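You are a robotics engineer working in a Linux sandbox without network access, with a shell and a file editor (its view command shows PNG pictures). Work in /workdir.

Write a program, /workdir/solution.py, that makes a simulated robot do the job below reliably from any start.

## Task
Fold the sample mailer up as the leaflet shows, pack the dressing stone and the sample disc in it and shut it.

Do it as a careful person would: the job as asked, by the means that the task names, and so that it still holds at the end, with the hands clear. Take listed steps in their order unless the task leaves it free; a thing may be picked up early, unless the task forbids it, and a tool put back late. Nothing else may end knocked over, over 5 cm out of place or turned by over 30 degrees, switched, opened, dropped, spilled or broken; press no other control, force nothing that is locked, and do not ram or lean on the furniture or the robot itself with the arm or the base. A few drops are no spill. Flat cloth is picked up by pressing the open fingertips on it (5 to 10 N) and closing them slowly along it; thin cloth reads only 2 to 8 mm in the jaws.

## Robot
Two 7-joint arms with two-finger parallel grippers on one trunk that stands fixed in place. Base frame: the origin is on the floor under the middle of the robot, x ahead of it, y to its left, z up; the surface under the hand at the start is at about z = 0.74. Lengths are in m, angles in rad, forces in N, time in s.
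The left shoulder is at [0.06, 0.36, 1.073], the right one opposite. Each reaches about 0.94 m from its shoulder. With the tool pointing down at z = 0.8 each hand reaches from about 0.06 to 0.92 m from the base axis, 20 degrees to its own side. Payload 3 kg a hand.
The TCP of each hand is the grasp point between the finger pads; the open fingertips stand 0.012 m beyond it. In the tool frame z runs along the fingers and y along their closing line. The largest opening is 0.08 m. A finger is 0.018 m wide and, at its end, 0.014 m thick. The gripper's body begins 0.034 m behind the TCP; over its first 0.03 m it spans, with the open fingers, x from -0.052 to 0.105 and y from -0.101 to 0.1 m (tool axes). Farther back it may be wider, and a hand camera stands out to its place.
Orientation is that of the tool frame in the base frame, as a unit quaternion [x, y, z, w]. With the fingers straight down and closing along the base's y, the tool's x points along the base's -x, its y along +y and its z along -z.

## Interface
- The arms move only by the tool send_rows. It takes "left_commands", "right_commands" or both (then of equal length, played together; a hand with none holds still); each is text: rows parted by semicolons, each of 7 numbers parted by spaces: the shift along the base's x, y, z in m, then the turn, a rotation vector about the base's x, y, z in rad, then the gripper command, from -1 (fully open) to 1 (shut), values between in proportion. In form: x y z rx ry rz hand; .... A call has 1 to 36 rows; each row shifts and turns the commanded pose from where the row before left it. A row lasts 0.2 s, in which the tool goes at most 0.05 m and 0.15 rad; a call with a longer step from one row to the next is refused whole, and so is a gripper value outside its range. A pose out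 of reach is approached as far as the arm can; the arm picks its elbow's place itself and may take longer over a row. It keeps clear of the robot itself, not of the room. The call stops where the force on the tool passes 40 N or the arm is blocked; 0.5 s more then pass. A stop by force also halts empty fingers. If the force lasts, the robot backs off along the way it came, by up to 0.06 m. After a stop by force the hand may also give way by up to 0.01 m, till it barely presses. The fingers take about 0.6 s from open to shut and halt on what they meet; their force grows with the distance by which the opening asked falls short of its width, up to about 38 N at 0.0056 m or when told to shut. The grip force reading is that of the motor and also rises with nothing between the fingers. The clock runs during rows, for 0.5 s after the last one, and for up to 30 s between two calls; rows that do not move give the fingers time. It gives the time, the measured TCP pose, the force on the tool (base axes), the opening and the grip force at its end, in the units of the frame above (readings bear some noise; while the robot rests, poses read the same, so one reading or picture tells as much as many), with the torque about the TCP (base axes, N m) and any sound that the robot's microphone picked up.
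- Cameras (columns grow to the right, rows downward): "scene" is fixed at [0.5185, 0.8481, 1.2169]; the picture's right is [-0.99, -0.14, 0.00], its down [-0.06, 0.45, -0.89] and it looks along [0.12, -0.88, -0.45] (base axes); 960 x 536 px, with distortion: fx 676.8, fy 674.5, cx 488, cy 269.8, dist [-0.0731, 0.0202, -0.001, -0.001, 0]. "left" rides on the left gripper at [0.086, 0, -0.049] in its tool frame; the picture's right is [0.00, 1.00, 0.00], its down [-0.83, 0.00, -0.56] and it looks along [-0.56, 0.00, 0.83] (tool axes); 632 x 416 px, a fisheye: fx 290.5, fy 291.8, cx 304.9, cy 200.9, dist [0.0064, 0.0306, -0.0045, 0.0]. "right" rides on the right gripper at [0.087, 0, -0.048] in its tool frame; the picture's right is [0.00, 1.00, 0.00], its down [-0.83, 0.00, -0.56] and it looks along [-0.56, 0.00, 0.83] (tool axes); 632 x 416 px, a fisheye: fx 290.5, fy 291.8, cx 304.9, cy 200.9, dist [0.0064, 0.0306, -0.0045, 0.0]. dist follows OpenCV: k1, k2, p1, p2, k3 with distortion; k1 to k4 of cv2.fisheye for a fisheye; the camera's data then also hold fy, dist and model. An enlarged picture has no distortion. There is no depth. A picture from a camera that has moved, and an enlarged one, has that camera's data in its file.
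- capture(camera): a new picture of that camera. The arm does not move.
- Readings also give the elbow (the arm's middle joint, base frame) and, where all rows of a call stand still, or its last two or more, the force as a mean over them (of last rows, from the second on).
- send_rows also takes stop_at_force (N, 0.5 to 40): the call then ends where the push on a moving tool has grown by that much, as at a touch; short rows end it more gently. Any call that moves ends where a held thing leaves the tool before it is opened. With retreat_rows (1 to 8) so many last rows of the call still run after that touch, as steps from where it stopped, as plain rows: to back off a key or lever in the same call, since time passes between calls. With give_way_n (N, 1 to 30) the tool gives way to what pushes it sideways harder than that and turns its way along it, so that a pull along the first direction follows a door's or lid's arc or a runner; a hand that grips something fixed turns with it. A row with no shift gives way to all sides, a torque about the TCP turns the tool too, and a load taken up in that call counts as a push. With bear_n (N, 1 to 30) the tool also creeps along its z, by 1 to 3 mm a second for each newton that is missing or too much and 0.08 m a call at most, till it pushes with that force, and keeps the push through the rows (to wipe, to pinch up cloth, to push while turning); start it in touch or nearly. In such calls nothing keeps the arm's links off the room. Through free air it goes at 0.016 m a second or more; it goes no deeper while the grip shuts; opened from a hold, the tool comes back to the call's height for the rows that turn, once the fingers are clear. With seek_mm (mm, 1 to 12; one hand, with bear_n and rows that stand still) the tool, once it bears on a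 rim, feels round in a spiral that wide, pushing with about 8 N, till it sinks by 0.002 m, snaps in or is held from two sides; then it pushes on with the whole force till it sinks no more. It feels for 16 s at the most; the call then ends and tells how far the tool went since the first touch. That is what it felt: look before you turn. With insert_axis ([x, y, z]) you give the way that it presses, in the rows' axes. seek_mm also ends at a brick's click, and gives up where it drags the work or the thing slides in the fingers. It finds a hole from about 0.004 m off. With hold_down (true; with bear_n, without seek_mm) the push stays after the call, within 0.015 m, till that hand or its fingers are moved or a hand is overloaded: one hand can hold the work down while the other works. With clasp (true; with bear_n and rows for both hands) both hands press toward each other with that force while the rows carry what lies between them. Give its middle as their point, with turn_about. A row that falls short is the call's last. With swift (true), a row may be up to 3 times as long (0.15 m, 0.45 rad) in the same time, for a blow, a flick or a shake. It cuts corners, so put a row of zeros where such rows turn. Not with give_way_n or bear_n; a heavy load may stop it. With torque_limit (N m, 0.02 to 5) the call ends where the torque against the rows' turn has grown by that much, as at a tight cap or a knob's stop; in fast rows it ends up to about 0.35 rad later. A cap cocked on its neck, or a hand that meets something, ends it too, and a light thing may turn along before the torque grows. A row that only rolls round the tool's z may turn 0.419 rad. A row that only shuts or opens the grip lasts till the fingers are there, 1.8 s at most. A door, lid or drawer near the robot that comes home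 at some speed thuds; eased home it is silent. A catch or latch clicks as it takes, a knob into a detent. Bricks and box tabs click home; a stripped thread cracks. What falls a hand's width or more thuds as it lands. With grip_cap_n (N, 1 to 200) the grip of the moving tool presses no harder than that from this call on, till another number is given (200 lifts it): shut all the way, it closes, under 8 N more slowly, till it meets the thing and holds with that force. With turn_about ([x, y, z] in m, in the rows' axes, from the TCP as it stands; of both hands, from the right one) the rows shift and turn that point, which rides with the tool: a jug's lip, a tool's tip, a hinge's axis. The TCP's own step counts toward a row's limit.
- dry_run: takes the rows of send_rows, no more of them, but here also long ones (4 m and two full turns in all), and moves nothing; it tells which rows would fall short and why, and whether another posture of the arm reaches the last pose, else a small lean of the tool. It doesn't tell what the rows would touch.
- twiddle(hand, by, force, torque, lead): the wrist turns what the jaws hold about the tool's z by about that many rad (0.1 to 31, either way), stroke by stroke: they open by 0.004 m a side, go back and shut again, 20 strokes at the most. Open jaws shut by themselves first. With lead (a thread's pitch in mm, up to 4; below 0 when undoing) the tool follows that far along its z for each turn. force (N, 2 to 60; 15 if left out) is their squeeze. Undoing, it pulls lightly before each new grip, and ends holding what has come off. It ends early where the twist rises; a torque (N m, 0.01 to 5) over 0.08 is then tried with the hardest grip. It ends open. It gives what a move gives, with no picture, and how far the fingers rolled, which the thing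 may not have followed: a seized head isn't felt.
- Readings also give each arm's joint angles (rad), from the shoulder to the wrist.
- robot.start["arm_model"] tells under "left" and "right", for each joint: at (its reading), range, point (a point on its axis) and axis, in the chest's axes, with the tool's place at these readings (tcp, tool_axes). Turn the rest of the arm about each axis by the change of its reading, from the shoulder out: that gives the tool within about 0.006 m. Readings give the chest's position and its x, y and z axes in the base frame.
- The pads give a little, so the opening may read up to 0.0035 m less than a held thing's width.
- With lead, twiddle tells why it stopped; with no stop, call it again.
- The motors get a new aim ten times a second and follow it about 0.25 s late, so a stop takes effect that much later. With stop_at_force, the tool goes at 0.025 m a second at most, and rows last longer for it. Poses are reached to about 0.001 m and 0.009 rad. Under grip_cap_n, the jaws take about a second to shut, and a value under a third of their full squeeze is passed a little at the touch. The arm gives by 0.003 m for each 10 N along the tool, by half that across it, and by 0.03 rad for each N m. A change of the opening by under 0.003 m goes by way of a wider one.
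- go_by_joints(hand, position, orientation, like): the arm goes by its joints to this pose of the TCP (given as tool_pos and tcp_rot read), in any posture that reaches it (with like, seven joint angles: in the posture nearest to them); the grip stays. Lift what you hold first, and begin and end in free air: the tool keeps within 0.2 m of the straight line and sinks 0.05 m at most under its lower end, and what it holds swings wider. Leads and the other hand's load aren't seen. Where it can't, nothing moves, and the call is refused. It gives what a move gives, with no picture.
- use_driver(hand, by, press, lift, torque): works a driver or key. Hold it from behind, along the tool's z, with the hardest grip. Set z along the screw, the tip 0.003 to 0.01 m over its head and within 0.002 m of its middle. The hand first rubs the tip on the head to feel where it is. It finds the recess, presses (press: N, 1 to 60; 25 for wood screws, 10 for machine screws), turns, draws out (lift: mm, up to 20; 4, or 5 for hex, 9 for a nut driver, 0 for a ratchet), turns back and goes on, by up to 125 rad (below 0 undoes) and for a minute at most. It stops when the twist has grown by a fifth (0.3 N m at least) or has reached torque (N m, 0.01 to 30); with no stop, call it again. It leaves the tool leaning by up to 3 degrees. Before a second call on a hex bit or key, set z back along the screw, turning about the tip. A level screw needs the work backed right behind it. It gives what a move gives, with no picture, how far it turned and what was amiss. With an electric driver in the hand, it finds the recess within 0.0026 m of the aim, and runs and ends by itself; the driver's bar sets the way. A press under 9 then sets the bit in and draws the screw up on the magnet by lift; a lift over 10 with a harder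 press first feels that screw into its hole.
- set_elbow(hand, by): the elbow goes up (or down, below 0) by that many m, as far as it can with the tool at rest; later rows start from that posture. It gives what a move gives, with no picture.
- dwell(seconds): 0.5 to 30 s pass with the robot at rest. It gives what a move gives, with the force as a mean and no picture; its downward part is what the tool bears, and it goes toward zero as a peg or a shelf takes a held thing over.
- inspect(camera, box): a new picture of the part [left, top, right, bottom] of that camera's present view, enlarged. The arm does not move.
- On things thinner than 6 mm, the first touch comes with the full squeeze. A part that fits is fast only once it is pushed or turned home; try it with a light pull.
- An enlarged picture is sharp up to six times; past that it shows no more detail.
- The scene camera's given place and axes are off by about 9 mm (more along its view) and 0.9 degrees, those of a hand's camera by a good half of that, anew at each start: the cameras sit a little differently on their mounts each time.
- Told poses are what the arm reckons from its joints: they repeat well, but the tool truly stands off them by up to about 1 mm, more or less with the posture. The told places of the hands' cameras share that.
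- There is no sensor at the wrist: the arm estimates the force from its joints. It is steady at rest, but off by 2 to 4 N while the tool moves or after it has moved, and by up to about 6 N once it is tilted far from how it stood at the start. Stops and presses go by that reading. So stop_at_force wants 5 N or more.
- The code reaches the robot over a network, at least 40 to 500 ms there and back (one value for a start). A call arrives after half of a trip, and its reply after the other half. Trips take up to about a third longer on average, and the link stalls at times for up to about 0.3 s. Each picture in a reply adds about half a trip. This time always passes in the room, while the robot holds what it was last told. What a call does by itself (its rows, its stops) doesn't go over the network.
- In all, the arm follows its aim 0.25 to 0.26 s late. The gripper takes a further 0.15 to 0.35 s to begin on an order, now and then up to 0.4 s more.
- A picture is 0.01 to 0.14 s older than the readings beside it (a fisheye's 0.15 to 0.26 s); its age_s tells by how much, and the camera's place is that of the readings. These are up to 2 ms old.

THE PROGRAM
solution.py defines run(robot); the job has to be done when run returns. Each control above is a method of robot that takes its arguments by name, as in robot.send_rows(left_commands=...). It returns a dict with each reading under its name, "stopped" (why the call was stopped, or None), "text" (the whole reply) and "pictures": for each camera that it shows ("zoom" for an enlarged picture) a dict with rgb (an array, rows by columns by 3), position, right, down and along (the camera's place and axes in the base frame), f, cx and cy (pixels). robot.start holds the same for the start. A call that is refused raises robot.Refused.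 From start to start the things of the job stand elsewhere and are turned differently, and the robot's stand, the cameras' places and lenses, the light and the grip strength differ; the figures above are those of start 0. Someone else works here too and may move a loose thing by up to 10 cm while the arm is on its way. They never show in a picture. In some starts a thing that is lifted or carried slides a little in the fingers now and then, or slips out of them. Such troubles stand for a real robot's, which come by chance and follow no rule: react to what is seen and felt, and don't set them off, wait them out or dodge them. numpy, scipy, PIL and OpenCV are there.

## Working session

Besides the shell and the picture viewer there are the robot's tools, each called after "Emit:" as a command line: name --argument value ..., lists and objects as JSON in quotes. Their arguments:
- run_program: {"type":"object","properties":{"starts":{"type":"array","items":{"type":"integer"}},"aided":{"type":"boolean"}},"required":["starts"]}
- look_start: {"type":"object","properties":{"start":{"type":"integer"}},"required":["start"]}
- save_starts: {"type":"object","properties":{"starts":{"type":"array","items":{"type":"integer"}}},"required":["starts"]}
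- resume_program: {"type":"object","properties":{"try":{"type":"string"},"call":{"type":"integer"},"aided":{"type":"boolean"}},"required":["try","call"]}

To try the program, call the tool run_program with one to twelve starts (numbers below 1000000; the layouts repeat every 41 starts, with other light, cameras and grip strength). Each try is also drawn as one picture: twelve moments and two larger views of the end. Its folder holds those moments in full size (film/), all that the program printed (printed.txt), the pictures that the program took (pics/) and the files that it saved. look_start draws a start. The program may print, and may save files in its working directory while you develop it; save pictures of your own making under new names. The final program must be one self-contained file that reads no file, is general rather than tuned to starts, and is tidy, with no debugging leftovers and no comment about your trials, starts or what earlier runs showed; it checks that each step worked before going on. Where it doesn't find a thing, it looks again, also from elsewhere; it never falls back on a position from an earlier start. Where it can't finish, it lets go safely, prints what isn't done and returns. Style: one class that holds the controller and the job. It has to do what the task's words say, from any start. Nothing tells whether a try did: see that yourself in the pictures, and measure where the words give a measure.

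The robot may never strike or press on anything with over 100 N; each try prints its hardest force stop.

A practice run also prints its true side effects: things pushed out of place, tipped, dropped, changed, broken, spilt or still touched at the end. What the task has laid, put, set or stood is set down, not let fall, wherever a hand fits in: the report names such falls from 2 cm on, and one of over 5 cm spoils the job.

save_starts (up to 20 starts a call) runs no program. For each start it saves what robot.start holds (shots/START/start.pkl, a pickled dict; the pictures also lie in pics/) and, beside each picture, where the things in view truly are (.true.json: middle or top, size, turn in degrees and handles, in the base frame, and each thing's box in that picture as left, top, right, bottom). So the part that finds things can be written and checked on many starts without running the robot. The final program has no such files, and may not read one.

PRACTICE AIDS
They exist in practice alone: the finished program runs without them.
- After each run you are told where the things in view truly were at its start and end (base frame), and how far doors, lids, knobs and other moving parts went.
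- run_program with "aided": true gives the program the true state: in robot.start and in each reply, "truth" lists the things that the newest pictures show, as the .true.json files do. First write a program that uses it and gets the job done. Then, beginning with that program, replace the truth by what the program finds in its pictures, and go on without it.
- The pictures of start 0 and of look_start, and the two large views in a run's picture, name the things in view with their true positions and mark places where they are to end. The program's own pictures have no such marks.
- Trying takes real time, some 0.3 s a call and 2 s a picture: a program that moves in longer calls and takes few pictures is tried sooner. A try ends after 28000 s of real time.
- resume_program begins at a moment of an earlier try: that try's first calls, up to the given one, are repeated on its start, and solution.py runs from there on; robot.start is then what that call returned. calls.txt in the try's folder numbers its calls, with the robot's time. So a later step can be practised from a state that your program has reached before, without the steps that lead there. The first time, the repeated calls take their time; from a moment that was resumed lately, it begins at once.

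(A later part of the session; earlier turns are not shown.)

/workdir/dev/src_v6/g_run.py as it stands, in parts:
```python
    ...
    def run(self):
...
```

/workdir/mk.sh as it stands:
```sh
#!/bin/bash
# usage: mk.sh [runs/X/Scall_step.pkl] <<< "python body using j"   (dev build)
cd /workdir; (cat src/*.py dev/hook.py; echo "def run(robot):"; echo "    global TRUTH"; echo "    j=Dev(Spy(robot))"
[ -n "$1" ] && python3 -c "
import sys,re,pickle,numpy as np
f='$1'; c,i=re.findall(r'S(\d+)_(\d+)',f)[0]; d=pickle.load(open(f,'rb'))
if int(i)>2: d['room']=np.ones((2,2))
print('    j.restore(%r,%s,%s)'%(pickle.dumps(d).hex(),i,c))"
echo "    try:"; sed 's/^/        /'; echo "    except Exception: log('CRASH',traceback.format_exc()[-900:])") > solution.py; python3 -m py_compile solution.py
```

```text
start 182: the program ran to its end; ended at 1004 s after 417 calls; force stops 1, the hardest at 40 N; side effects: none; picture: runs/067_start182/film.png
truly, at the start (base frame, m): sample mailer middle [0.575, -0.063, 0.741], turned -113.0 degrees; dressing stone middle [0.699, -0.306, 0.748], turned -46.0 degrees; sample mailer inside top [0.579, -0.064, 0.743], turned -113.0 degrees; sample disc middle [0.714, 0.152, 0.748], turned 100.0 degrees; sample mailer right inner wall middle [0.501, -0.239, 0.741], turned to 0.0 degrees (shut 90.0, open 0.0); sample mailer right wall top middle [0.514, -0.208, 0.741], turned to 0.0 degrees (shut 90.0, open 0.0); sample mailer right outer wall middle [0.527, -0.177, 0.741], turned to -0.0 degrees (shut 90.0, open 0.0); sample mailer right front ear middle [0.455, -0.135, 0.741], turned to -0.0 degrees (shut 90.0, open 0.0); sample mailer right back ear middle [0.608, -0.2, 0.741], turned to 0.0 degrees (shut 90.0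, open 0.0); sample mailer front wall middle [0.498, -0.03, 0.741], turned to 0.0 degrees (shut 90.0, open 0.0); sample mailer right lid wing middle [0.69, -0.224, 0.741], turned to 0.0 degrees (shut 90.0, open 0.0); sample mailer left front ear middle [0.542, 0.074, 0.741], turned to -0.0 degrees (shut 90.0, open 0.0); sample mailer back wall middle [0.653, -0.095, 0.741], turned to -0.0 degrees (shut 90.0, open 0.0); sample mailer left wall top middle [0.636, 0.083, 0.741], turned to 0.0 degrees (shut 90.0, open 0.0); sample mailer left outer wall middle [0.623, 0.052, 0.741], turned to -0.0 degrees (shut 90.0, open 0.0); sample mailer left inner wall middle [0.649, 0.114, 0.741], turned to 0.0 degrees (shut 90.0, open 0.0)
truly, at the end (base frame, m): sample mailer right wall top middle [0.559, -0.093, 0.803], turned to 85.4 degrees (shut 90.0, open 0.0); sample mailer left wall top middle [0.564, 0.087, 0.803], turned to 82.9 degrees (shut 90.0, open 0.0); sample mailer right outer wall middle [0.559, -0.097, 0.772], turned to 89.6 degrees (shut 90.0, open 0.0); sample mailer right lid wing middle [0.56, -0.083, 0.78], turned to 96.4 degrees (shut 90.0, open 0.0); sample mailer right inner wall middle [0.559, -0.09, 0.773], turned to 93.9 degrees (shut 90.0, open 0.0); sample mailer left outer wall middle [0.564, 0.09, 0.772], turned to 89.6 degrees (shut 90.0, open 0.0); sample mailer left lid wing middle [0.564, 0.076, 0.78], turned to 95.7 degrees (shut 90.0, open 0.0); sample mailer lid middle [0.562, -0.003, 0.802], turned to 89.7 degrees (shut 90.0, open 0.0); sample mailer tuck flap middle [0.51, -0.002, 0.774], turned to 89.9 degrees (shut 90.0, open 0.0); sample mailer front wall middle [0.507, -0.002, 0.772], turned to 89.3 degrees (shut 90.0, open 0.0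)
truly, parts that move: sample mailer right inner wall turns from 90 (shut) to 0 (open) degrees: 0 at the start, 0 to 110.7 on the way, 93.9 at the end; sample mailer right wall top turns from 90 (shut) to 0 (open) degrees: 0 at the start, -0.3 to 98.2 on the way, 85.4 at the end; sample mailer right outer wall turns from 90 (shut) to 0 (open) degrees: -0 at the start, -0.6 to 90.5 on the way, 89.6 at the end; sample mailer right front ear turns from 90 (shut) to 0 (open) degrees: -0 at the start, -24.1 to 161.8 on the way, 89.5 at the end; sample mailer right back ear turns from 90 (shut) to 0 (open) degrees: 0 at the start, -31 to 158.1 on the way, 89.5 at the end; sample mailer front wall turns from 90 (shut) to 0 (open) degrees: 0 at the start, -1.4 to 146.8 on the way, 89.3 at the end; sample mailer right lid wing turns from 90 (shut) to 0 (open) degrees: 0 at the start, 0 to 164.3 on the way, 96.4 at the end; sample mailer left front ear turns from 90 (shut) to 0 (open) degrees: -0 at the start, -24.1 to 157.7 on the way, 89.5 at the end
The mailer is folded, packed and shut.

start 183: the program ran to its end; ended at 854 s after 405 calls; force stops 2, the hardest at 40 N; side effects: none; picture: runs/067_start183/film.png
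truly, at the start (base frame, m): sample mailer middle [0.555, -0.22, 0.741], turned -47.0 degrees; dressing stone middle [0.439, -0.415, 0.748], turned -147.0 degrees; sample mailer inside top [0.558, -0.217, 0.743], turned -47.0 degrees; sample disc middle [0.483, 0.14, 0.748], turned 67.0 degrees; sample mailer left lid wing middle [0.608, -0.029, 0.741], turned to 0.0 degrees (shut 90.0, open 0.0); sample mailer left back ear middle [0.539, -0.08, 0.741], turned to 0.0 degrees (shut 90.0, open 0.0); sample mailer left inner wall middle [0.426, -0.08, 0.741], turned to 0.0 degrees (shut 90.0, open 0.0); sample mailer right front ear middle [0.572, -0.36, 0.741], turned to -0.0 degrees (shut 90.0, open 0.0); sample mailer left wall top middle [0.448, -0.104, 0.741], turned to 0.0 degrees (shut 90.0, open 0.0); sample mailer left outer wall middle [0.471, -0.129, 0.741], turned to -0.0 degrees (shut 90.0, open 0.0); sample mailer front wall middle [0.494, -0.277, 0.741], turned to 0.0 degrees (shut 90.0, open 0.0); sample mailer lid middle [0.678, -0.106, 0.741], turned to -0.0 degrees (shut 90.0, open 0.0); sample mailer tuck flap middle [0.736, -0.052, 0.741], turned to -0.0 degrees (shut 90.0, open 0.0); sample mailer back wall middle [0.618, -0.162, 0.741], turned to -0.0 degrees (shut 90.0, open 0.0); sample mailer right outer wall middle [0.64, -0.311, 0.741], turned to -0.0 degrees (shut 90.0, open 0.0); sample mailer right wall top middle [0.663, -0.336, 0.741], turned to 0.0 degrees (shut 90.0, open 0.0)
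truly, at the end (base frame, m): sample mailer middle [0.55, -0.006, 0.741], turned -90.0 degrees; sample mailer right wall top middle [0.55, -0.096, 0.803], turned to 85.9 degrees (shut 90.0, open 0.0); sample mailer left wall top middle [0.55, 0.084, 0.803], turned to 81.4 degrees (shut 90.0, open 0.0); sample mailer right outer wall middle [0.55, -0.099, 0.772], turned to 89.6 degrees (shut 90.0, open 0.0); sample mailer right lid wing middle [0.55, -0.085, 0.779], turned to 95.9 degrees (shut 90.0, open 0.0); sample mailer right inner wall middle [0.55, -0.092, 0.773], turned to 93.4 degrees (shut 90.0, open 0.0); sample mailer left outer wall middle [0.55, 0.088, 0.772], turned to 89.6 degrees (shut 90.0, open 0.0); sample mailer left lid wing middle [0.55, 0.074, 0.779], turned to 95.4 degrees (shut 90.0, open 0.0); sample mailer lid middle [0.55, -0.006, 0.802], turned to 89.8 degrees (shut 90.0, open 0.0); sample mailer tuck flap middle [0.498, -0.006, 0.774], turned to 89.8 degrees (shut 90.0, open 0.0); sample mailer front wall middle [0.495, -0.006, 0.772], turned to 89.3 degrees (shut 90.0, open 0.0); sample mailer back wall middle [0.603, -0.006, 0.772], turned to 91.0 degrees (shut 90.0, open 0.0)
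truly, parts that move: sample mailer left lid wing turns from 90 (shut) to 0 (open) degrees: 0 at the start, 0 to 163 on the way, 95.4 at the end; sample mailer left back ear turns from 90 (shut) to 0 (open) degrees: 0 at the start, -33.5 to 161.4 on the way, 89.5 at the end; sample mailer left inner wall turns from 90 (shut) to 0 (open) degrees: 0 at the start, 0 to 111 on the way, 97.9 at the end; sample mailer right front ear turns from 90 (shut) to 0 (open) degrees: -0 at the start, -26.4 to 161.6 on the way, 89.5 at the end; sample mailer left wall top turns from 90 (shut) to 0 (open) degrees: 0 at the start, -0.5 to 98.2 on the way, 81.4 at the end; sample mailer left outer wall turns from 90 (shut) to 0 (open) degrees: -0 at the start, -0.8 to 90.6 on the way, 89.6 at the end; sample mailer front wall turns from 90 (shut) to 0 (open) degrees: 0 at the start, -2.9 to 147.5 on the way, 89.3 at the end; sample mailer lid turns from 90 (shut) to 0 (open) degrees: -0 at the start, -109.5 to 89.8 on the way, 89.8 at the end
The mailer is folded, packed and shut.

start 184: the program ran to its end; ended at 904 s after 417 calls; force stops 0; side effects: none; picture: runs/067_start184/film.png
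truly, at the start (base frame, m): sample mailer middle [0.523, -0.043, 0.741], turned 4.0 degrees; dressing stone middle [0.5, -0.365, 0.748], turned 9.0 degrees; sample mailer inside top [0.522, -0.039, 0.743], turned 4.0 degrees; sample disc middle [0.658, 0.27, 0.748], turned -13.0 degrees; sample mailer right lid wing middle [0.616, 0.13, 0.741], turned to 0.0 degrees (shut 90.0, open 0.0); sample mailer tuck flap middle [0.507, 0.203, 0.741], turned to -0.0 degrees (shut 90.0, open 0.0); sample mailer lid middle [0.512, 0.124, 0.741], turned to -0.0 degrees (shut 90.0, open 0.0); sample mailer right back ear middle [0.631, 0.047, 0.741], turned to 0.0 degrees (shut 90.0, open 0.0); sample mailer back wall middle [0.517, 0.041, 0.741], turned to -0.0 degrees (shut 90.0, open 0.0); sample mailer front wall middle [0.528, -0.128, 0.741], turned to 0.0 degrees (shut 90.0, open 0.0); sample mailer right front ear middle [0.641, -0.119, 0.741], turned to -0.0 degrees (shut 90.0, open 0.0); sample mailer left lid wing middle [0.408, 0.118, 0.741], turned to 0.0 degrees (shut 90.0, open 0.0); sample mailer right outer wall middle [0.646, -0.036, 0.741], turned to -0.0 degrees (shut 90.0, open 0.0); sample mailer right wall top middle [0.68, -0.034, 0.741], turned to 0.0 degrees (shut 90.0, open 0.0); sample mailer left front ear middle [0.414, -0.133, 0.741], turned to -0.0 degrees (shut 90.0, open 0.0); sample mailer right inner wall middle [0.713, -0.032, 0.741], turned to 0.0 degrees (shut 90.0, open 0.0)
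truly, at the end (base frame, m): sample mailer right wall top middle [0.514, -0.093, 0.803], turned to 82.9 degrees (shut 90.0, open 0.0); sample mailer left wall top middle [0.521, 0.087, 0.803], turned to 84.9 degrees (shut 90.0, open 0.0); sample mailer right outer wall middle [0.514, -0.097, 0.772], turned to 89.6 degrees (shut 90.0, open 0.0); sample mailer right inner wall middle [0.514, -0.09, 0.773], turned to 96.4 degrees (shut 90.0, open 0.0); sample mailer left outer wall middle [0.521, 0.09, 0.772], turned to 89.6 degrees (shut 90.0, open 0.0); sample mailer left inner wall middle [0.521, 0.083, 0.773], turned to 94.4 degrees (shut 90.0, open 0.0); sample mailer lid middle [0.518, -0.003, 0.801], turned to 90.3 degrees (shut 90.0, open 0.0); sample mailer tuck flap middle [0.466, -0.001, 0.773], turned to 89.3 degrees (shut 90.0, open 0.0); sample mailer front wall middle [0.463, -0.001, 0.772], turned to 89.4 degrees (shut 90.0, open 0.0)
truly, parts that move: sample mailer right lid wing turns from 90 (shut) to 0 (open) degrees: 0 at the start, 0 to 163.5 on the way, 95.7 at the end; sample mailer tuck flap turns from 90 (shut) to 0 (open) degrees: -0 at the start, -1.1 to 110.9 on the way, 89.3 at the end; sample mailer lid turns from 90 (shut) to 0 (open) degrees: -0 at the start, -107.9 to 90.3 on the way, 90.3 at the end; sample mailer right back ear turns from 90 (shut) to 0 (open) degrees: 0 at the start, -30.9 to 160.4 on the way, 89.5 at the end; sample mailer back wall turns from 90 (shut) to 0 (open) degrees: -0 at the start, -0 to 148.9 on the way, 91 at the end; sample mailer front wall turns from 90 (shut) to 0 (open) degrees: 0 at the start, -4.3 to 147.2 on the way, 89.4 at the end; sample mailer right front ear turns from 90 (shut) to 0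 (open) degrees: -0 at the start, -25.4 to 159.2 on the way, 89.5 at the end; sample mailer left lid wing turns from 90 (shut) to 0 (open) degrees: 0 at the start, 0 to 164.5 on the way, 96.2 at the end
Setback: the blank is no longer where it was seen
The mailer is folded, packed and shut.

start 185: the program ran to its end; ended at 843 s after 404 calls; force stops 0; side effects: none; picture: runs/067_start185/film.png
truly, at the start (base frame, m): sample mailer middle [0.638, -0.05, 0.741], turned 144.0 degrees; dressing stone middle [0.651, -0.39, 0.748], turned -148.0 degrees; sample mailer inside top [0.636, -0.053, 0.743], turned 144.0 degrees; sample disc middle [0.72, 0.269, 0.748], turned 35.0 degrees; sample mailer tuck flap middle [0.493, -0.25, 0.741], turned to -0.0 degrees (shut 90.0, open 0.0); sample mailer left lid wing middle [0.624, -0.247, 0.741], turned to 0.0 degrees (shut 90.0, open 0.0); sample mailer lid middle [0.54, -0.186, 0.741], turned to -0.0 degrees (shut 90.0, open 0.0); sample mailer right front ear middle [0.595, 0.084, 0.741], turned to -0.0 degrees (shut 90.0, open 0.0); sample mailer left back ear middle [0.681, -0.184, 0.741], turned to 0.0 degrees (shut 90.0, open 0.0); sample mailer back wall middle [0.588, -0.119, 0.741], turned to -0.0 degrees (shut 90.0, open 0.0); sample mailer right lid wing middle [0.455, -0.124, 0.741], turned to 0.0 degrees (shut 90.0, open 0.0); sample mailer front wall middle [0.688, 0.018, 0.741], turned to 0.0 degrees (shut 90.0, open 0.0); sample mailer right outer wall middle [0.538, 0.023, 0.741], turned to -0.0 degrees (shut 90.0, open 0.0); sample mailer right wall top middle [0.511, 0.043, 0.741], turned to -0.0 degrees (shut 90.0, open 0.0); sample mailer right back ear middle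 [0.497, -0.05, 0.741], turned to 0.0 degrees (shut 90.0, open 0.0); sample mailer right inner wall middle [0.484, 0.062, 0.741], turned to -0.0 degrees (shut 90.0, open 0.0)
truly, at the end (base frame, m): sample mailer left wall top middle [0.588, 0.091, 0.803], turned to 82.4 degrees (shut 90.0, open 0.0); sample mailer right wall top middle [0.587, -0.089, 0.803], turned to 84.7 degrees (shut 90.0, open 0.0); sample mailer left outer wall middle [0.588, 0.094, 0.772], turned to 89.6 degrees (shut 90.0, open 0.0); sample mailer right outer wall middle [0.587, -0.093, 0.772], turned to 89.6 degrees (shut 90.0, open 0.0); sample mailer right inner wall middle [0.587, -0.086, 0.773], turned to 94.6 degrees (shut 90.0, open 0.0); sample mailer lid middle [0.588, 0.001, 0.802], turned to 90.1 degrees (shut 90.0, open 0.0); sample mailer tuck flap middle [0.536, 0.001, 0.773], turned to 89.5 degrees (shut 90.0, open 0.0); sample mailer front wall middle [0.533, 0.001, 0.772], turned to 89.4 degrees (shut 90.0, open 0.0); sample mailer back wall middle [0.641, 0.001, 0.772], turned to 91.0 degrees (shut 90.0, open 0.0)
truly, parts that move: sample mailer tuck flap turns from 90 (shut) to 0 (open) degrees: -0 at the start, -2.9 to 111.6 on the way, 89.5 at the end; sample mailer left lid wing turns from 90 (shut) to 0 (open) degrees: 0 at the start, 0 to 162.6 on the way, 95 at the end; sample mailer lid turns from 90 (shut) to 0 (open) degrees: -0 at the start, -109.4 to 90.1 on the way, 90.1 at the end; sample mailer right front ear turns from 90 (shut) to 0 (open) degrees: -0 at the start, -22.5 to 160.2 on the way, 89.5 at the end; sample mailer left back ear turns from 90 (shut) to 0 (open) degrees: 0 at the start, -27.8 to 160.9 on the way, 89.5 at the end; sample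 mailer back wall turns from 90 (shut) to 0 (open) degrees: -0 at the start, -0 to 148 on the way, 91 at the end; sample mailer right lid wing turns from 90 (shut) to 0 (open) degrees: 0 at the start, 0 to 162 on the way, 94.7 at the end; sample mailer front wall turns from 90 (shut) to 0 (open) degrees: 0 at the start, -1.9 to 146.2 on the way, 89.4 at the end
The mailer is folded, packed and shut.

start 186: the program ran to its end; ended at 1005 s after 415 calls; force stops 0; side effects: none; picture: runs/067_start186/film.png
truly, at the start (base frame, m): sample mailer middle [0.482, -0.03, 0.741], turned -77.0 degrees; dressing stone middle [0.392, -0.276, 0.748], turned 110.0 degrees; sample mailer inside top [0.486, -0.029, 0.743], turned -77.0 degrees; sample disc middle [0.552, 0.366, 0.748], turned 31.0 degrees; sample mailer right inner wall middle [0.524, -0.216, 0.741], turned to 0.0 degrees (shut 90.0, open 0.0); sample mailer right wall top middle [0.517, -0.184, 0.741], turned to 0.0 degrees (shut 90.0, open 0.0); sample mailer right outer wall middle [0.509, -0.151, 0.741], turned to -0.0 degrees (shut 90.0, open 0.0); sample mailer left inner wall middle [0.44, 0.157, 0.741], turned to 0.0 degrees (shut 90.0, open 0.0); sample mailer left wall top middle [0.447, 0.124, 0.741], turned to 0.0 degrees (shut 90.0, open 0.0); sample mailer right front ear middle [0.426, -0.159, 0.741], turned to -0.0 degrees (shut 90.0, open 0.0); sample mailer left outer wall middle [0.454, 0.091, 0.741], turned to -0.0 degrees (shut 90.0, open 0.0); sample mailer left back ear middle [0.538, 0.099, 0.741], turned to 0.0 degrees (shut 90.0, open 0.0); sample mailer right back ear middle [0.588, -0.122, 0.741], turned to 0.0 degrees (shut 90.0, open 0.0); sample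 mailer left lid wing middle [0.622, 0.109, 0.741], turned to 0.0 degrees (shut 90.0, open 0.0); sample mailer left front ear middle [0.376, 0.063, 0.741], turned to -0.0 degrees (shut 90.0, open 0.0); sample mailer front wall middle [0.4, -0.048, 0.741], turned to 0.0 degrees (shut 90.0, open 0.0)
truly, at the end (base frame, m): sample mailer left wall top middle [0.488, 0.097, 0.803], turned to 82.5 degrees (shut 90.0, open 0.0); sample mailer right wall top middle [0.488, -0.084, 0.803], turned to 85.2 degrees (shut 90.0, open 0.0); sample mailer left outer wall middle [0.488, 0.1, 0.772], turned to 89.6 degrees (shut 90.0, open 0.0); sample mailer left lid wing middle [0.488, 0.087, 0.78], turned to 94.5 degrees (shut 90.0, open 0.0); sample mailer left inner wall middle [0.488, 0.093, 0.773], turned to 96.8 degrees (shut 90.0, open 0.0); sample mailer right outer wall middle [0.488, -0.087, 0.772], turned to 89.6 degrees (shut 90.0, open 0.0); sample mailer right lid wing middle [0.489, -0.073, 0.78], turned to 95.6 degrees (shut 90.0, open 0.0); sample mailer right inner wall middle [0.488, -0.08, 0.773], turned to 94.1 degrees (shut 90.0, open 0.0); sample mailer lid middle [0.489, 0.006, 0.802], turned to 89.5 degrees (shut 90.0, open 0.0); sample mailer back wall middle [0.542, 0.007, 0.772], turned to 91.1 degrees (shut 90.0, open 0.0); sample mailer tuck flap middle [0.437, 0.006, 0.774], turned to 90.1 degrees (shut 90.0, open 0.0); sample mailer front wall middle [0.434, 0.006, 0.772], turned to 89.3 degrees (shut 90.0, open 0.0)
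truly, parts that move: sample mailer right inner wall turns from 90 (shut) to 0 (open) degrees: 0 at the start, -0.8 to 111.2 on the way, 94.1 at the end; sample mailer right wall top turns from 90 (shut) to 0 (open) degrees: 0 at the start, -1 to 98.9 on the way, 85.2 at the end; sample mailer right outer wall turns from 90 (shut) to 0 (open) degrees: -0 at the start, -0 to 90.5 on the way, 89.6 at the end; sample mailer left inner wall turns from 90 (shut) to 0 (open) degrees: 0 at the start, 0 to 105.6 on the way, 96.8 at the end; sample mailer left wall top turns from 90 (shut) to 0 (open) degrees: 0 at the start, -0.4 to 97.8 on the way, 82.5 at the end; sample mailer right front ear turns from 90 (shut) to 0 (open) degrees: -0 at the start, -24.1 to 160.1 on the way, 89.5 at the end; sample mailer left outer wall turns from 90 (shut) to 0 (open) degrees: -0 at the start, -0.8 to 90.6 on the way, 89.6 at the end; sample mailer left back ear turns from 90 (shut) to 0 (open) degrees: 0 at the start, -27.8 to 158.6 on the way, 89.5 at the end
The mailer is folded, packed and shut.

start 187: the program ran to its end; ended at 645 s after 326 calls; force stops 4, the hardest at 54 N; side effects: none; picture: runs/067_start187/film.png
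truly, at the start (base frame, m): sample mailer middle [0.503, -0.196, 0.741], turned 6.0 degrees; dressing stone middle [0.552, -0.452, 0.748], turned 147.0 degrees; sample mailer inside top [0.503, -0.192, 0.743], turned 6.0 degrees; sample disc middle [0.61, 0.074, 0.748], turned -94.0 degrees; sample mailer right lid wing middle [0.589, -0.018, 0.741], turned to 0.0 degrees (shut 90.0, open 0.0); sample mailer tuck flap middle [0.476, 0.049, 0.741], turned to -0.0 degrees (shut 90.0, open 0.0); sample mailer lid middle [0.485, -0.029, 0.741], turned to -0.0 degrees (shut 90.0, open 0.0); sample mailer left front ear middle [0.399, -0.291, 0.741], turned to -0.0 degrees (shut 90.0, open 0.0); sample mailer right back ear middle [0.607, -0.101, 0.741], turned to 0.0 degrees (shut 90.0, open 0.0); sample mailer front wall middle [0.512, -0.279, 0.741], turned to 0.0 degrees (shut 90.0, open 0.0); sample mailer back wall middle [0.494, -0.112, 0.741], turned to -0.0 degrees (shut 90.0, open 0.0); sample mailer left outer wall middle [0.38, -0.209, 0.741], turned to -0.0 degrees (shut 90.0, open 0.0); sample mailer left wall top middle [0.346, -0.213, 0.741], turned to -0.0 degrees (shut 90.0, open 0.0); sample mailer left inner wall middle [0.313, -0.217, 0.741], turned to -0.0 degrees (shut 90.0, open 0.0); sample mailer left lid wing middle [0.381, -0.04, 0.741], turned to 0.0 degrees (shut 90.0, open 0.0); sample mailer right outer wall middle [0.626, -0.182, 0.741], turned to -0.0 degrees (shut 90.0, open 0.0)
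truly, at the end (base frame, m): sample mailer middle [0.492, -0.233, 0.741], turned -66.0 degrees; dressing stone middle [0.556, -0.458, 0.748], turned 148.0 degrees; sample mailer inside top [0.496, -0.231, 0.743], turned -66.0 degrees; sample mailer tuck flap middle [0.538, -0.212, 0.934], turned to 0.5 degrees (shut 90.0, open 0.0); sample mailer right lid wing middle [0.582, -0.307, 0.855], turned to -1.3 degrees (shut 90.0, open 0.0); sample mailer lid middle [0.54, -0.212, 0.855], turned to 0.1 degrees (shut 90.0, open 0.0); sample mailer right front ear middle [0.5, -0.326, 0.771], turned to 93.2 degrees (shut 90.0, open 0.0); sample mailer right back ear middle [0.555, -0.302, 0.77], turned to 92.8 degrees (shut 90.0, open 0.0); sample mailer left lid wing middle [0.498, -0.116, 0.855], turned to 0.5 degrees (shut 90.0, open 0.0); sample mailer front wall middle [0.443, -0.254, 0.772], turned to 89.6 degrees (shut 90.0, open 0.0); sample mailer right inner wall middle [0.565, -0.398, 0.764], turned to 58.5 degrees (shut 90.0, open 0.0); sample mailer back wall middle [0.541, -0.211, 0.772], turned to 91.0 degrees (shut 90.0, open 0.0); sample mailer left wall top middle [0.456, -0.15, 0.803], turned to 81.3 degrees (shut 90.0, open 0.0); sample mailer right outer wall middle [0.542, -0.346, 0.742], turned to 1.0 degrees (shut 90.0, open 0.0); sample mailer right wall top middle [0.556, -0.377, 0.742], turned to -10.3 degrees (shut 90.0, open 0.0); sample mailer left inner wall middle [0.458, -0.153, 0.774], turned to 97.9 degrees (shut 90.0, open 0.0)
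truly, parts that move: sample mailer right lid wing turns from 90 (shut) to 0 (open) degrees: 0 at the start, -1.5 to 0.1 on the way, -1.3 at the end; sample mailer tuck flap turns from 90 (shut) to 0 (open) degrees: -0 at the start, -0 to 0.7 on the way, 0.5 at the end; sample mailer lid turns from 90 (shut) to 0 (open) degrees: -0 at the start, -0.1 to 1.4 on the way, 0.1 at the end; sample mailer left front ear turns from 90 (shut) to 0 (open) degrees: -0 at the start, -24.4 to 162.1 on the way, 89.5 at the end; sample mailer right back ear turns from 90 (shut) to 0 (open) degrees: 0 at the start, -35 to 159.8 on the way, 92.8 at the end; sample mailer front wall turns from 90 (shut) to 0 (open) degrees: 0 at the start, -2.9 to 146.9 on the way, 89.6 at the end; sample mailer back wall turns from 90 (shut) to 0 (open) degrees: -0 at the start, -0 to 149.8 on the way, 91 at the end; sample mailer left outer wall turns from 90 (shut) to 0 (open) degrees: -0 at the start, -0.6 to 90.5 on the way, 89.6 at the end
Setback: stopped in row 7 (right hand): the force on the tool passed its limit at 41 N (the readings are from after the stop); the commanded pose is now the measured one
Setback: stopped in row 4 (right hand): the force on the tool passed its limit at 40 N (the readings are from after the stop); the commanded pose is now the measured one
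Setback: stopped in row 18 (right hand): the held thing left the tool; the commanded pose is now the measured one
Setback: stopped in row 7 (left hand): the force on the tool passed its limit at 40 N (the readings are from after the stop); the commanded pose is now the measured one
Setback: stopped in row 6 (right hand): the force on the tool passed its limit at 54 N (the readings are from after the stop); the commanded pose is now the measured one
Not done: roll the right side over; lay the lid back; pack the stone; pack the disc; fold the left wing in; fold the right wing in; raise the lid; shut the lid
```

```bash
cd /workdir; ls runs/067_start187/pics | grep png | sed 's/_\(.\).*/\1/' | tr '\n' ' '; echo; ls runs/067_start187/film; python3 - <<'E'
import glob,cv2,numpy as np
fs=[f for f in sorted(glob.glob('/workdir/runs/067_start187/pics/*.png')) if int(f.split('/')[-1][:3])>235]
T=[]
for f in fs[:12]:
    im=cv2.imread(f)[30:330,110:510].copy(); cv2.putText(im,f.split('/')[-1][:5],(5,22),0,0.7,(0,255,255),2); T.append(im)
while len(T)%4: T.append(T[0]*0)
cv2.imwrite('/workdir/m.jpg',np.vstack([np.hstack(T[i:i+4]) for i in range(0,len(T),4)]))
E
sed -n '215,275p' runs/067_start187/calls.txt | awk '{printf "%s:%s%s ",$1,$2,($4=="send_rows"?"":substr($4,1,3))}'
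```

```text
000l 000r 000s 003l 004r 008l 009r 013l 014r 017l 018r 023l 036l 037r 041l 042r 052l 053r 077r 081r 097l 098r 119l 120r 140l 141r 153l 154r 176r 179r 208l 212l 219l 222l 247l 250l 279l 280r 322l 323r 340l 341r 347l 348r 368l 369r 
00_0s.png
01_46s.png
02_70s.png
03_97s.png
04_129s.png
05_165s.png
06_218s.png
07_272s.png
08_341s.png
09_424s.png
10_524s.png
11_645s.png
215:469.8 216:471.7 217:472.6 218:473.8 219:474.9 220:475.9 221:481.9 222:483.1 223:485.4 224:486.1 225:487.9 226:490.3 227:492.0 228:497.0 229:500.3 230:501.5 231:503.3 232:504.6 233:505.9 234:507.7 235:509.1 236:510.9 237:514.2 238:515.2dwe 239:515.3cap 240:515.4cap 241:518.9 242:520.6 243:521.8 244:523.5 245:524.5 246:528.0 247:529.8 248:535.0 249:537.4 250:538.5 251:540.2 252:540.9 253:542.5 254:543.2 255:544.4 256:545.4 257:546.1 258:546.9 259:547.6 260:548.4 261:549.5 262:550.3 263:551.0 264:551.8 265:552.5 266:553.3 267:554.0 268:554.8 269:555.9 270:556.7 271:557.9 272:559.0 273:559.8 274:560.9 275:562.7 
```

View /workdir/m.jpg

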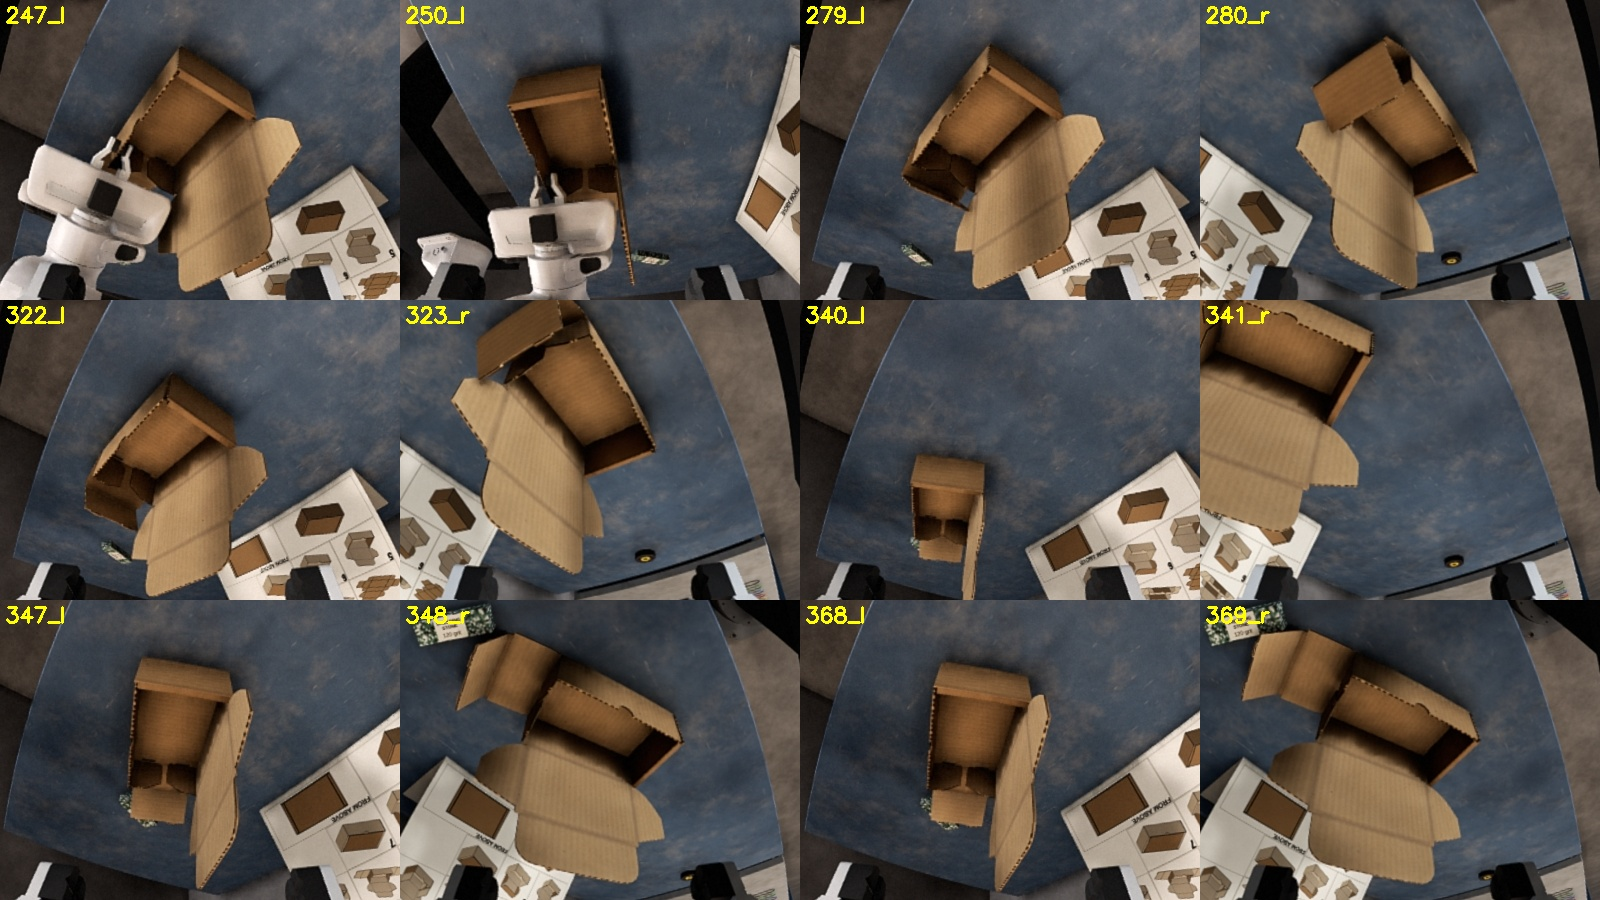

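```bash
cd /workdir && ./mk.sh <<'E'
j.limit=4; j.run()
E
```

```text
(no output)
```

Emit:
run_program --starts '[187,177,140,183]' --aided true

```text
start 187: the program ran to its end; ended at 644 s after 325 calls; force stops 1, the hardest at 40 N; side effects: sample box front is still touched; picture: runs/068_start187/film.png
truly, at the start (base frame, m): sample mailer middle [0.503, -0.196, 0.741], turned 6.0 degrees; dressing stone middle [0.552, -0.452, 0.748], turned 147.0 degrees; sample mailer inside top [0.503, -0.192, 0.743], turned 6.0 degrees; sample disc middle [0.61, 0.074, 0.748], turned -94.0 degrees; sample mailer right lid wing middle [0.589, -0.018, 0.741], turned to 0.0 degrees (shut 90.0, open 0.0); sample mailer tuck flap middle [0.476, 0.049, 0.741], turned to -0.0 degrees (shut 90.0, open 0.0); sample mailer lid middle [0.485, -0.029, 0.741], turned to -0.0 degrees (shut 90.0, open 0.0); sample mailer left front ear middle [0.399, -0.291, 0.741], turned to -0.0 degrees (shut 90.0, open 0.0); sample mailer right back ear middle [0.607, -0.101, 0.741], turned to 0.0 degrees (shut 90.0, open 0.0); sample mailer front wall middle [0.512, -0.279, 0.741], turned to 0.0 degrees (shut 90.0, open 0.0); sample mailer back wall middle [0.494, -0.112, 0.741], turned to -0.0 degrees (shut 90.0, open 0.0); sample mailer left outer wall middle [0.38, -0.209, 0.741], turned to -0.0 degrees (shut 90.0, open 0.0); sample mailer left wall top middle [0.346, -0.213, 0.741], turned to -0.0 degrees (shut 90.0, open 0.0); sample mailer left inner wall middle [0.313, -0.217, 0.741], turned to -0.0 degrees (shut 90.0, open 0.0); sample mailer left lid wing middle [0.381, -0.04, 0.741], turned to 0.0 degrees (shut 90.0, open 0.0); sample mailer right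 outer wall middle [0.626, -0.182, 0.741], turned to -0.0 degrees (shut 90.0, open 0.0)
truly, at the end (base frame, m): sample mailer middle [0.446, -0.001, 0.742], turned -90.0 degrees; dressing stone middle [0.552, -0.452, 0.748], turned 147.0 degrees; sample mailer inside top [0.45, -0.001, 0.743], turned -90.0 degrees; sample mailer right front ear middle [0.416, -0.09, 0.771], turned to 92.7 degrees (shut 90.0, open 0.0); sample mailer front wall middle [0.392, -0.001, 0.772], turned to 89.9 degrees (shut 90.0, open 0.0); sample mailer right back ear middle [0.477, -0.09, 0.772], turned to 93.3 degrees (shut 90.0, open 0.0); sample mailer right outer wall middle [0.446, -0.125, 0.742], turned to 0.2 degrees (shut 90.0, open 0.0); sample mailer right wall top middle [0.446, -0.159, 0.742], turned to 0.0 degrees (shut 90.0, open 0.0); sample mailer back wall middle [0.501, -0.002, 0.772], turned to 87.8 degrees (shut 90.0, open 0.0); sample mailer right lid wing middle [0.504, -0.106, 0.855], turned to 0.0 degrees (shut 90.0, open 0.0); sample mailer lid middle [0.504, -0.002, 0.855], turned to 0.6 degrees (shut 90.0, open 0.0); sample mailer left front ear middle [0.416, 0.085, 0.771], turned to 97.7 degrees (shut 90.0, open 0.0); sample mailer right inner wall middle [0.446, -0.193, 0.742], turned to -0.1 degrees (shut 90.0, open 0.0); sample mailer left back ear middle [0.478, 0.086, 0.772], turned to 95.1 degrees (shut 90.0, open 0.0); sample mailer tuck flap middle [0.506, -0.002, 0.934], turned to 0.5 degrees (shut 90.0, open 0.0); sample mailer left outer wall middle [0.446, 0.12, 0.754], turned to 24.8 degrees (shut 90.0, open 0.0)
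truly, parts that move: sample mailer right lid wing turns from 90 (shut) to 0 (open) degrees: 0 at the start, 0 to 0.1 on the way, 0 at the end; sample mailer tuck flap turns from 90 (shut) to 0 (open) degrees: -0 at the start, -0 to 0.7 on the way, 0.5 at the end; sample mailer lid turns from 90 (shut) to 0 (open) degrees: -0 at the start, -0.1 to 1.3 on the way, 0.6 at the end; sample mailer left front ear turns from 90 (shut) to 0 (open) degrees: -0 at the start, -25.1 to 172 on the way, 97.7 at the end; sample mailer right back ear turns from 90 (shut) to 0 (open) degrees: 0 at the start, -34.6 to 160.4 on the way, 93.3 at the end; sample mailer front wall turns from 90 (shut) to 0 (open) degrees: 0 at the start, -3.2 to 147.1 on the way, 89.9 at the end; sample mailer back wall turns from 90 (shut) to 0 (open) degrees: -0 at the start, -0 to 149.7 on the way, 87.8 at the end; sample mailer left outer wall turns from 90 (shut) to 0 (open) degrees: -0 at the start, -0.6 to 90.6 on the way, 24.8 at the end

start 177: the program ran to its end; ended at 922 s after 397 calls; force stops 0; side effects: none; picture: runs/068_start177/film.png
truly, at the start (base frame, m): sample mailer middle [0.63, -0.123, 0.741], turned -29.0 degrees; dressing stone middle [0.6, -0.431, 0.748], turned -21.0 degrees; sample mailer inside top [0.632, -0.119, 0.743], turned -29.0 degrees; sample disc middle [0.575, 0.126, 0.748], turned -160.0 degrees; sample mailer left lid wing middle [0.619, 0.075, 0.741], turned to 0.0 degrees (shut 90.0, open 0.0); sample mailer left back ear middle [0.57, 0.005, 0.741], turned to 0.0 degrees (shut 90.0, open 0.0); sample mailer left inner wall middle [0.462, -0.031, 0.741], turned to 0.0 degrees (shut 90.0, open 0.0); sample mailer left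 wall top middle [0.492, -0.047, 0.741], turned to 0.0 degrees (shut 90.0, open 0.0); sample mailer left outer wall middle [0.521, -0.063, 0.741], turned to -0.0 degrees (shut 90.0, open 0.0); sample mailer lid middle [0.71, 0.024, 0.741], turned to -0.0 degrees (shut 90.0, open 0.0); sample mailer back wall middle [0.671, -0.048, 0.741], turned to -0.0 degrees (shut 90.0, open 0.0); sample mailer tuck flap middle [0.748, 0.094, 0.741], turned to -0.0 degrees (shut 90.0, open 0.0); sample mailer left front ear middle [0.491, -0.141, 0.741], turned to -0.0 degrees (shut 90.0, open 0.0); sample mailer front wall middle [0.59, -0.196, 0.741], turned to 0.0 degrees (shut 90.0, open 0.0); sample mailer right lid wing middle [0.802, -0.025, 0.741], turned to 0.0 degrees (shut 90.0, open 0.0); sample mailer right front ear middle [0.69, -0.25, 0.741], turned to -0.0 degrees (shut 90.0, open 0.0)
truly, at the end (base frame, m): sample mailer right wall top middle [0.558, -0.091, 0.803], turned to 80.9 degrees (shut 90.0, open 0.0); sample mailer left wall top middle [0.563, 0.089, 0.803], turned to 83.6 degrees (shut 90.0, open 0.0); sample mailer right outer wall middle [0.557, -0.094, 0.772], turned to 89.6 degrees (shut 90.0, open 0.0); sample mailer left outer wall middle [0.563, 0.093, 0.772], turned to 89.6 degrees (shut 90.0, open 0.0); sample mailer right inner wall middle [0.558, -0.087, 0.774], turned to 98.3 degrees (shut 90.0, open 0.0); sample mailer left lid wing middle [0.562, 0.079, 0.78], turned to 95.4 degrees (shut 90.0, open 0.0); sample mailer lid middle [0.56, -0.001, 0.802], turned to 89.2 degrees (shut 90.0, open 0.0); sample mailer tuck flap middle [0.509, 0.001, 0.775], turned to 90.4 degrees (shut 90.0, open 0.0); sample mailer front wall middle [0.506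, 0.001, 0.772], turned to 89.1 degrees (shut 90.0, open 0.0); sample mailer back wall middle [0.613, -0.002, 0.772], turned to 91.3 degrees (shut 90.0, open 0.0)
truly, parts that move: sample mailer left lid wing turns from 90 (shut) to 0 (open) degrees: 0 at the start, 0 to 162.6 on the way, 95.4 at the end; sample mailer left back ear turns from 90 (shut) to 0 (open) degrees: 0 at the start, -34.2 to 162 on the way, 89.5 at the end; sample mailer left inner wall turns from 90 (shut) to 0 (open) degrees: 0 at the start, 0 to 111.3 on the way, 95.7 at the end; sample mailer left wall top turns from 90 (shut) to 0 (open) degrees: 0 at the start, -0.3 to 98.5 on the way, 83.6 at the end; sample mailer left outer wall turns from 90 (shut) to 0 (open) degrees: -0 at the start, -0.5 to 90.5 on the way, 89.6 at the end; sample mailer lid turns from 90 (shut) to 0 (open) degrees: -0 at the start, -110.2 to 89.2 on the way, 89.2 at the end; sample mailer back wall turns from 90 (shut) to 0 (open) degrees: -0 at the start, -0 to 149.6 on the way, 91.3 at the end; sample mailer tuck flap turns from 90 (shut) to 0 (open) degrees: -0 at the start, -1.5 to 111.2 on the way, 90.4 at the end

start 140: the program ran to its end; ended at 854 s after 396 calls; force stops 0; side effects: none; picture: runs/068_start140/film.png
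truly, at the start (base frame, m): sample mailer middle [0.508, 0.0, 0.741], turned 60.0 degrees; dressing stone middle [0.475, -0.441, 0.748], turned 137.0 degrees; sample mailer inside top [0.505, 0.002, 0.743], turned 60.0 degrees; sample disc middle [0.493, 0.384, 0.748], turned -154.0 degrees; sample mailer left front ear middle [0.522, -0.14, 0.741], turned to -0.0 degrees (shut 90.0, open 0.0); sample mailer left inner wall middle [0.411, -0.165, 0.741], turned to 0.0 degrees (shut 90.0, open 0.0); sample mailer left wall top middle [0.428, -0.136, 0.741], turned to 0.0 degrees (shut 90.0, open 0.0); sample mailer right inner wall middle [0.605, 0.164, 0.741], turned to 0.0 degrees (shut 90.0, open 0.0); sample mailer right wall top middle [0.588, 0.136, 0.741], turned to 0.0 degrees (shut 90.0, open 0.0); sample mailer left outer wall middle [0.445, -0.107, 0.741], turned to -0.0 degrees (shut 90.0, open 0.0); sample mailer right back ear middle [0.494, 0.14, 0.741], turned to 0.0 degrees (shut 90.0, open 0.0); sample mailer right outer wall middle [0.571, 0.107, 0.741], turned to -0.0 degrees (shut 90.0, open 0.0); sample mailer front wall middle [0.581, -0.043, 0.741], turned to 0.0 degrees (shut 90.0, open 0.0); sample mailer right lid wing middle [0.416, 0.175, 0.741], turned to 0.0 degrees (shut 90.0, open 0.0); sample mailer right front ear middle [0.637, 0.056, 0.741], turned to -0.0 degrees (shut 90.0, open 0.0); sample mailer back wall middle [0.435, 0.043, 0.741], turned to -0.0 degrees (shut 90.0, open 0.0)
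truly, at the end (base frame, m): sample mailer left wall top middle [0.468, 0.09, 0.803], turned to 85.2 degrees (shut 90.0, open 0.0); sample mailer right wall top middle [0.46, -0.091, 0.803], turned to 84.7 degrees (shut 90.0, open 0.0); sample mailer left outer wall middle [0.468, 0.093, 0.772], turned to 89.6 degrees (shut 90.0, open 0.0); sample mailer right outer wall middle [0.46, -0.094, 0.772], turned to 89.6 degrees (shut 90.0, open 0.0); sample mailer left lid wing middle [0.468, 0.08, 0.78], turned to 94.3 degrees (shut 90.0, open 0.0); sample mailer left inner wall middle [0.467, 0.086, 0.773], turned to 94.1 degrees (shut 90.0, open 0.0); sample mailer right lid wing middle [0.461, -0.081, 0.78], turned to 94.2 degrees (shut 90.0, open 0.0); sample mailer right inner wall middle [0.46, -0.087, 0.773], turned to 94.6 degrees (shut 90.0, open 0.0); sample mailer lid middle [0.465, 0.0, 0.802], turned to 89.8 degrees (shut 90.0, open 0.0); sample mailer back wall middle [0.518, -0.003, 0.772], turned to 90.7 degrees (shut 90.0, open 0.0); sample mailer tuck flap middle [0.413, 0.002, 0.774], turned to 89.8 degrees (shut 90.0, open 0.0); sample mailer front wall middle [0.41, 0.002, 0.772], turned to 89.6 degrees (shut 90.0, open 0.0)
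truly, parts that move: sample mailer left front ear turns from 90 (shut) to 0 (open) degrees: -0 at the start, -24.5 to 160.9 on the way, 89.5 at the end; sample mailer left inner wall turns from 90 (shut) to 0 (open) degrees: 0 at the start, -0.1 to 110.5 on the way, 94.1 at the end; sample mailer left wall top turns from 90 (shut) to 0 (open) degrees: 0 at the start, -0.2 to 98.5 on the way, 85.2 at the end; sample mailer right inner wall turns from 90 (shut) to 0 (open) degrees: 0 at the start, 0 to 110.3 on the way, 94.6 at the end; sample mailer right wall top turns from 90 (shut) to 0 (open) degrees: 0 at the start, 0 to 98.4 on the way, 84.7 at the end; sample mailer left outer wall turns from 90 (shut) to 0 (open) degrees: -0 at the start, -0.6 to 90.5 on the way, 89.6 at the end; sample mailer right back ear turns from 90 (shut) to 0 (open) degrees: 0 at the start, -36 to 161.9 on the way, 89.5 at the end; sample mailer right outer wall turns from 90 (shut) to 0 (open) degrees: -0 at the start, -0 to 90.5 on the way, 89.6 at the end

start 183: the program ran to its end; ended at 887 s after 428 calls; force stops 1, the hardest at 40 N; side effects: none; picture: runs/068_start183/film.png
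truly, at the start (base frame, m): sample mailer middle [0.555, -0.22, 0.741], turned -47.0 degrees; dressing stone middle [0.439, -0.415, 0.748], turned -147.0 degrees; sample mailer inside top [0.558, -0.217, 0.743], turned -47.0 degrees; sample disc middle [0.483, 0.14, 0.748], turned 67.0 degrees; sample mailer left lid wing middle [0.608, -0.029, 0.741], turned to 0.0 degrees (shut 90.0, open 0.0); sample mailer left back ear middle [0.539, -0.08, 0.741], turned to 0.0 degrees (shut 90.0, open 0.0); sample mailer left inner wall middle [0.426, -0.08, 0.741], turned to 0.0 degrees (shut 90.0, open 0.0); sample mailer right front ear middle [0.572, -0.36, 0.741], turned to -0.0 degrees (shut 90.0, open 0.0); sample mailer left wall top middle [0.448, -0.104, 0.741], turned to 0.0 degrees (shut 90.0, open 0.0); sample mailer left outer wall middle [0.471, -0.129, 0.741], turned to -0.0 degrees (shut 90.0, open 0.0); sample mailer front wall middle [0.494, -0.277, 0.741], turned to 0.0 degrees (shut 90.0, open 0.0); sample mailer lid middle [0.678, -0.106, 0.741], turned to -0.0 degrees (shut 90.0, open 0.0); sample mailer tuck flap middle [0.736, -0.052, 0.741], turned to -0.0 degrees (shut 90.0, open 0.0); sample mailer back wall middle [0.618, -0.162, 0.741], turned to -0.0 degrees (shut 90.0, open 0.0); sample mailer right outer wall middle [0.64, -0.311, 0.741], turned to -0.0 degrees (shut 90.0, open 0.0); sample mailer right wall top middle [0.663, -0.336, 0.741], turned to 0.0 degrees (shut 90.0, open 0.0)
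truly, at the end (base frame, m): sample mailer left wall top middle [0.548, 0.091, 0.803], turned to 80.9 degrees (shut 90.0, open 0.0); sample mailer right wall top middle [0.548, -0.089, 0.803], turned to 81.3 degrees (shut 90.0, open 0.0); sample mailer left outer wall middle [0.548, 0.094, 0.772], turned to 89.6 degrees (shut 90.0, open 0.0); sample mailer right outer wall middle [0.548, -0.093, 0.772], turned to 89.6 degrees (shut 90.0, open 0.0); sample mailer left lid wing middle [0.549, 0.08, 0.78], turned to 96.1 degrees (shut 90.0, open 0.0); sample mailer right inner wall middle [0.548, -0.086, 0.774], turned to 97.9 degrees (shut 90.0, open 0.0); sample mailer lid middle [0.548, 0.001, 0.802], turned to 89.9 degrees (shut 90.0, open 0.0); sample mailer tuck flap middle [0.497, 0.001, 0.774], turned to 89.7 degrees (shut 90.0, open 0.0); sample mailer front wall middle [0.494, 0.001, 0.772], turned to 89.4 degrees (shut 90.0, open 0.0); sample mailer back wall middle [0.601, 0.001, 0.772], turned to 90.9 degrees (shut 90.0, open 0.0)
truly, parts that move: sample mailer left lid wing turns from 90 (shut) to 0 (open) degrees: 0 at the start, 0 to 164.5 on the way, 96.1 at the end; sample mailer left back ear turns from 90 (shut) to 0 (open) degrees: 0 at the start, -31.3 to 161.4 on the way, 89.5 at the end; sample mailer left inner wall turns from 90 (shut) to 0 (open) degrees: 0 at the start, 0 to 111.5 on the way, 98.3 at the end; sample mailer right front ear turns from 90 (shut) to 0 (open) degrees: -0 at the start, -26.4 to 161.2 on the way, 89.5 at the end; sample mailer left wall top turns from 90 (shut) to 0 (open) degrees: 0 at the start, -0.4 to 98 on the way, 80.9 at the end; sample mailer left outer wall turns from 90 (shut) to 0 (open) degrees: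 -0 at the start, -0.9 to 90.6 on the way, 89.6 at the end; sample mailer front wall turns from 90 (shut) to 0 (open) degrees: 0 at the start, -4.1 to 147.6 on the way, 89.4 at the end; sample mailer lid turns from 90 (shut) to 0 (open) degrees: -0 at the start, -107.8 to 89.9 on the way, 89.9 at the end
```

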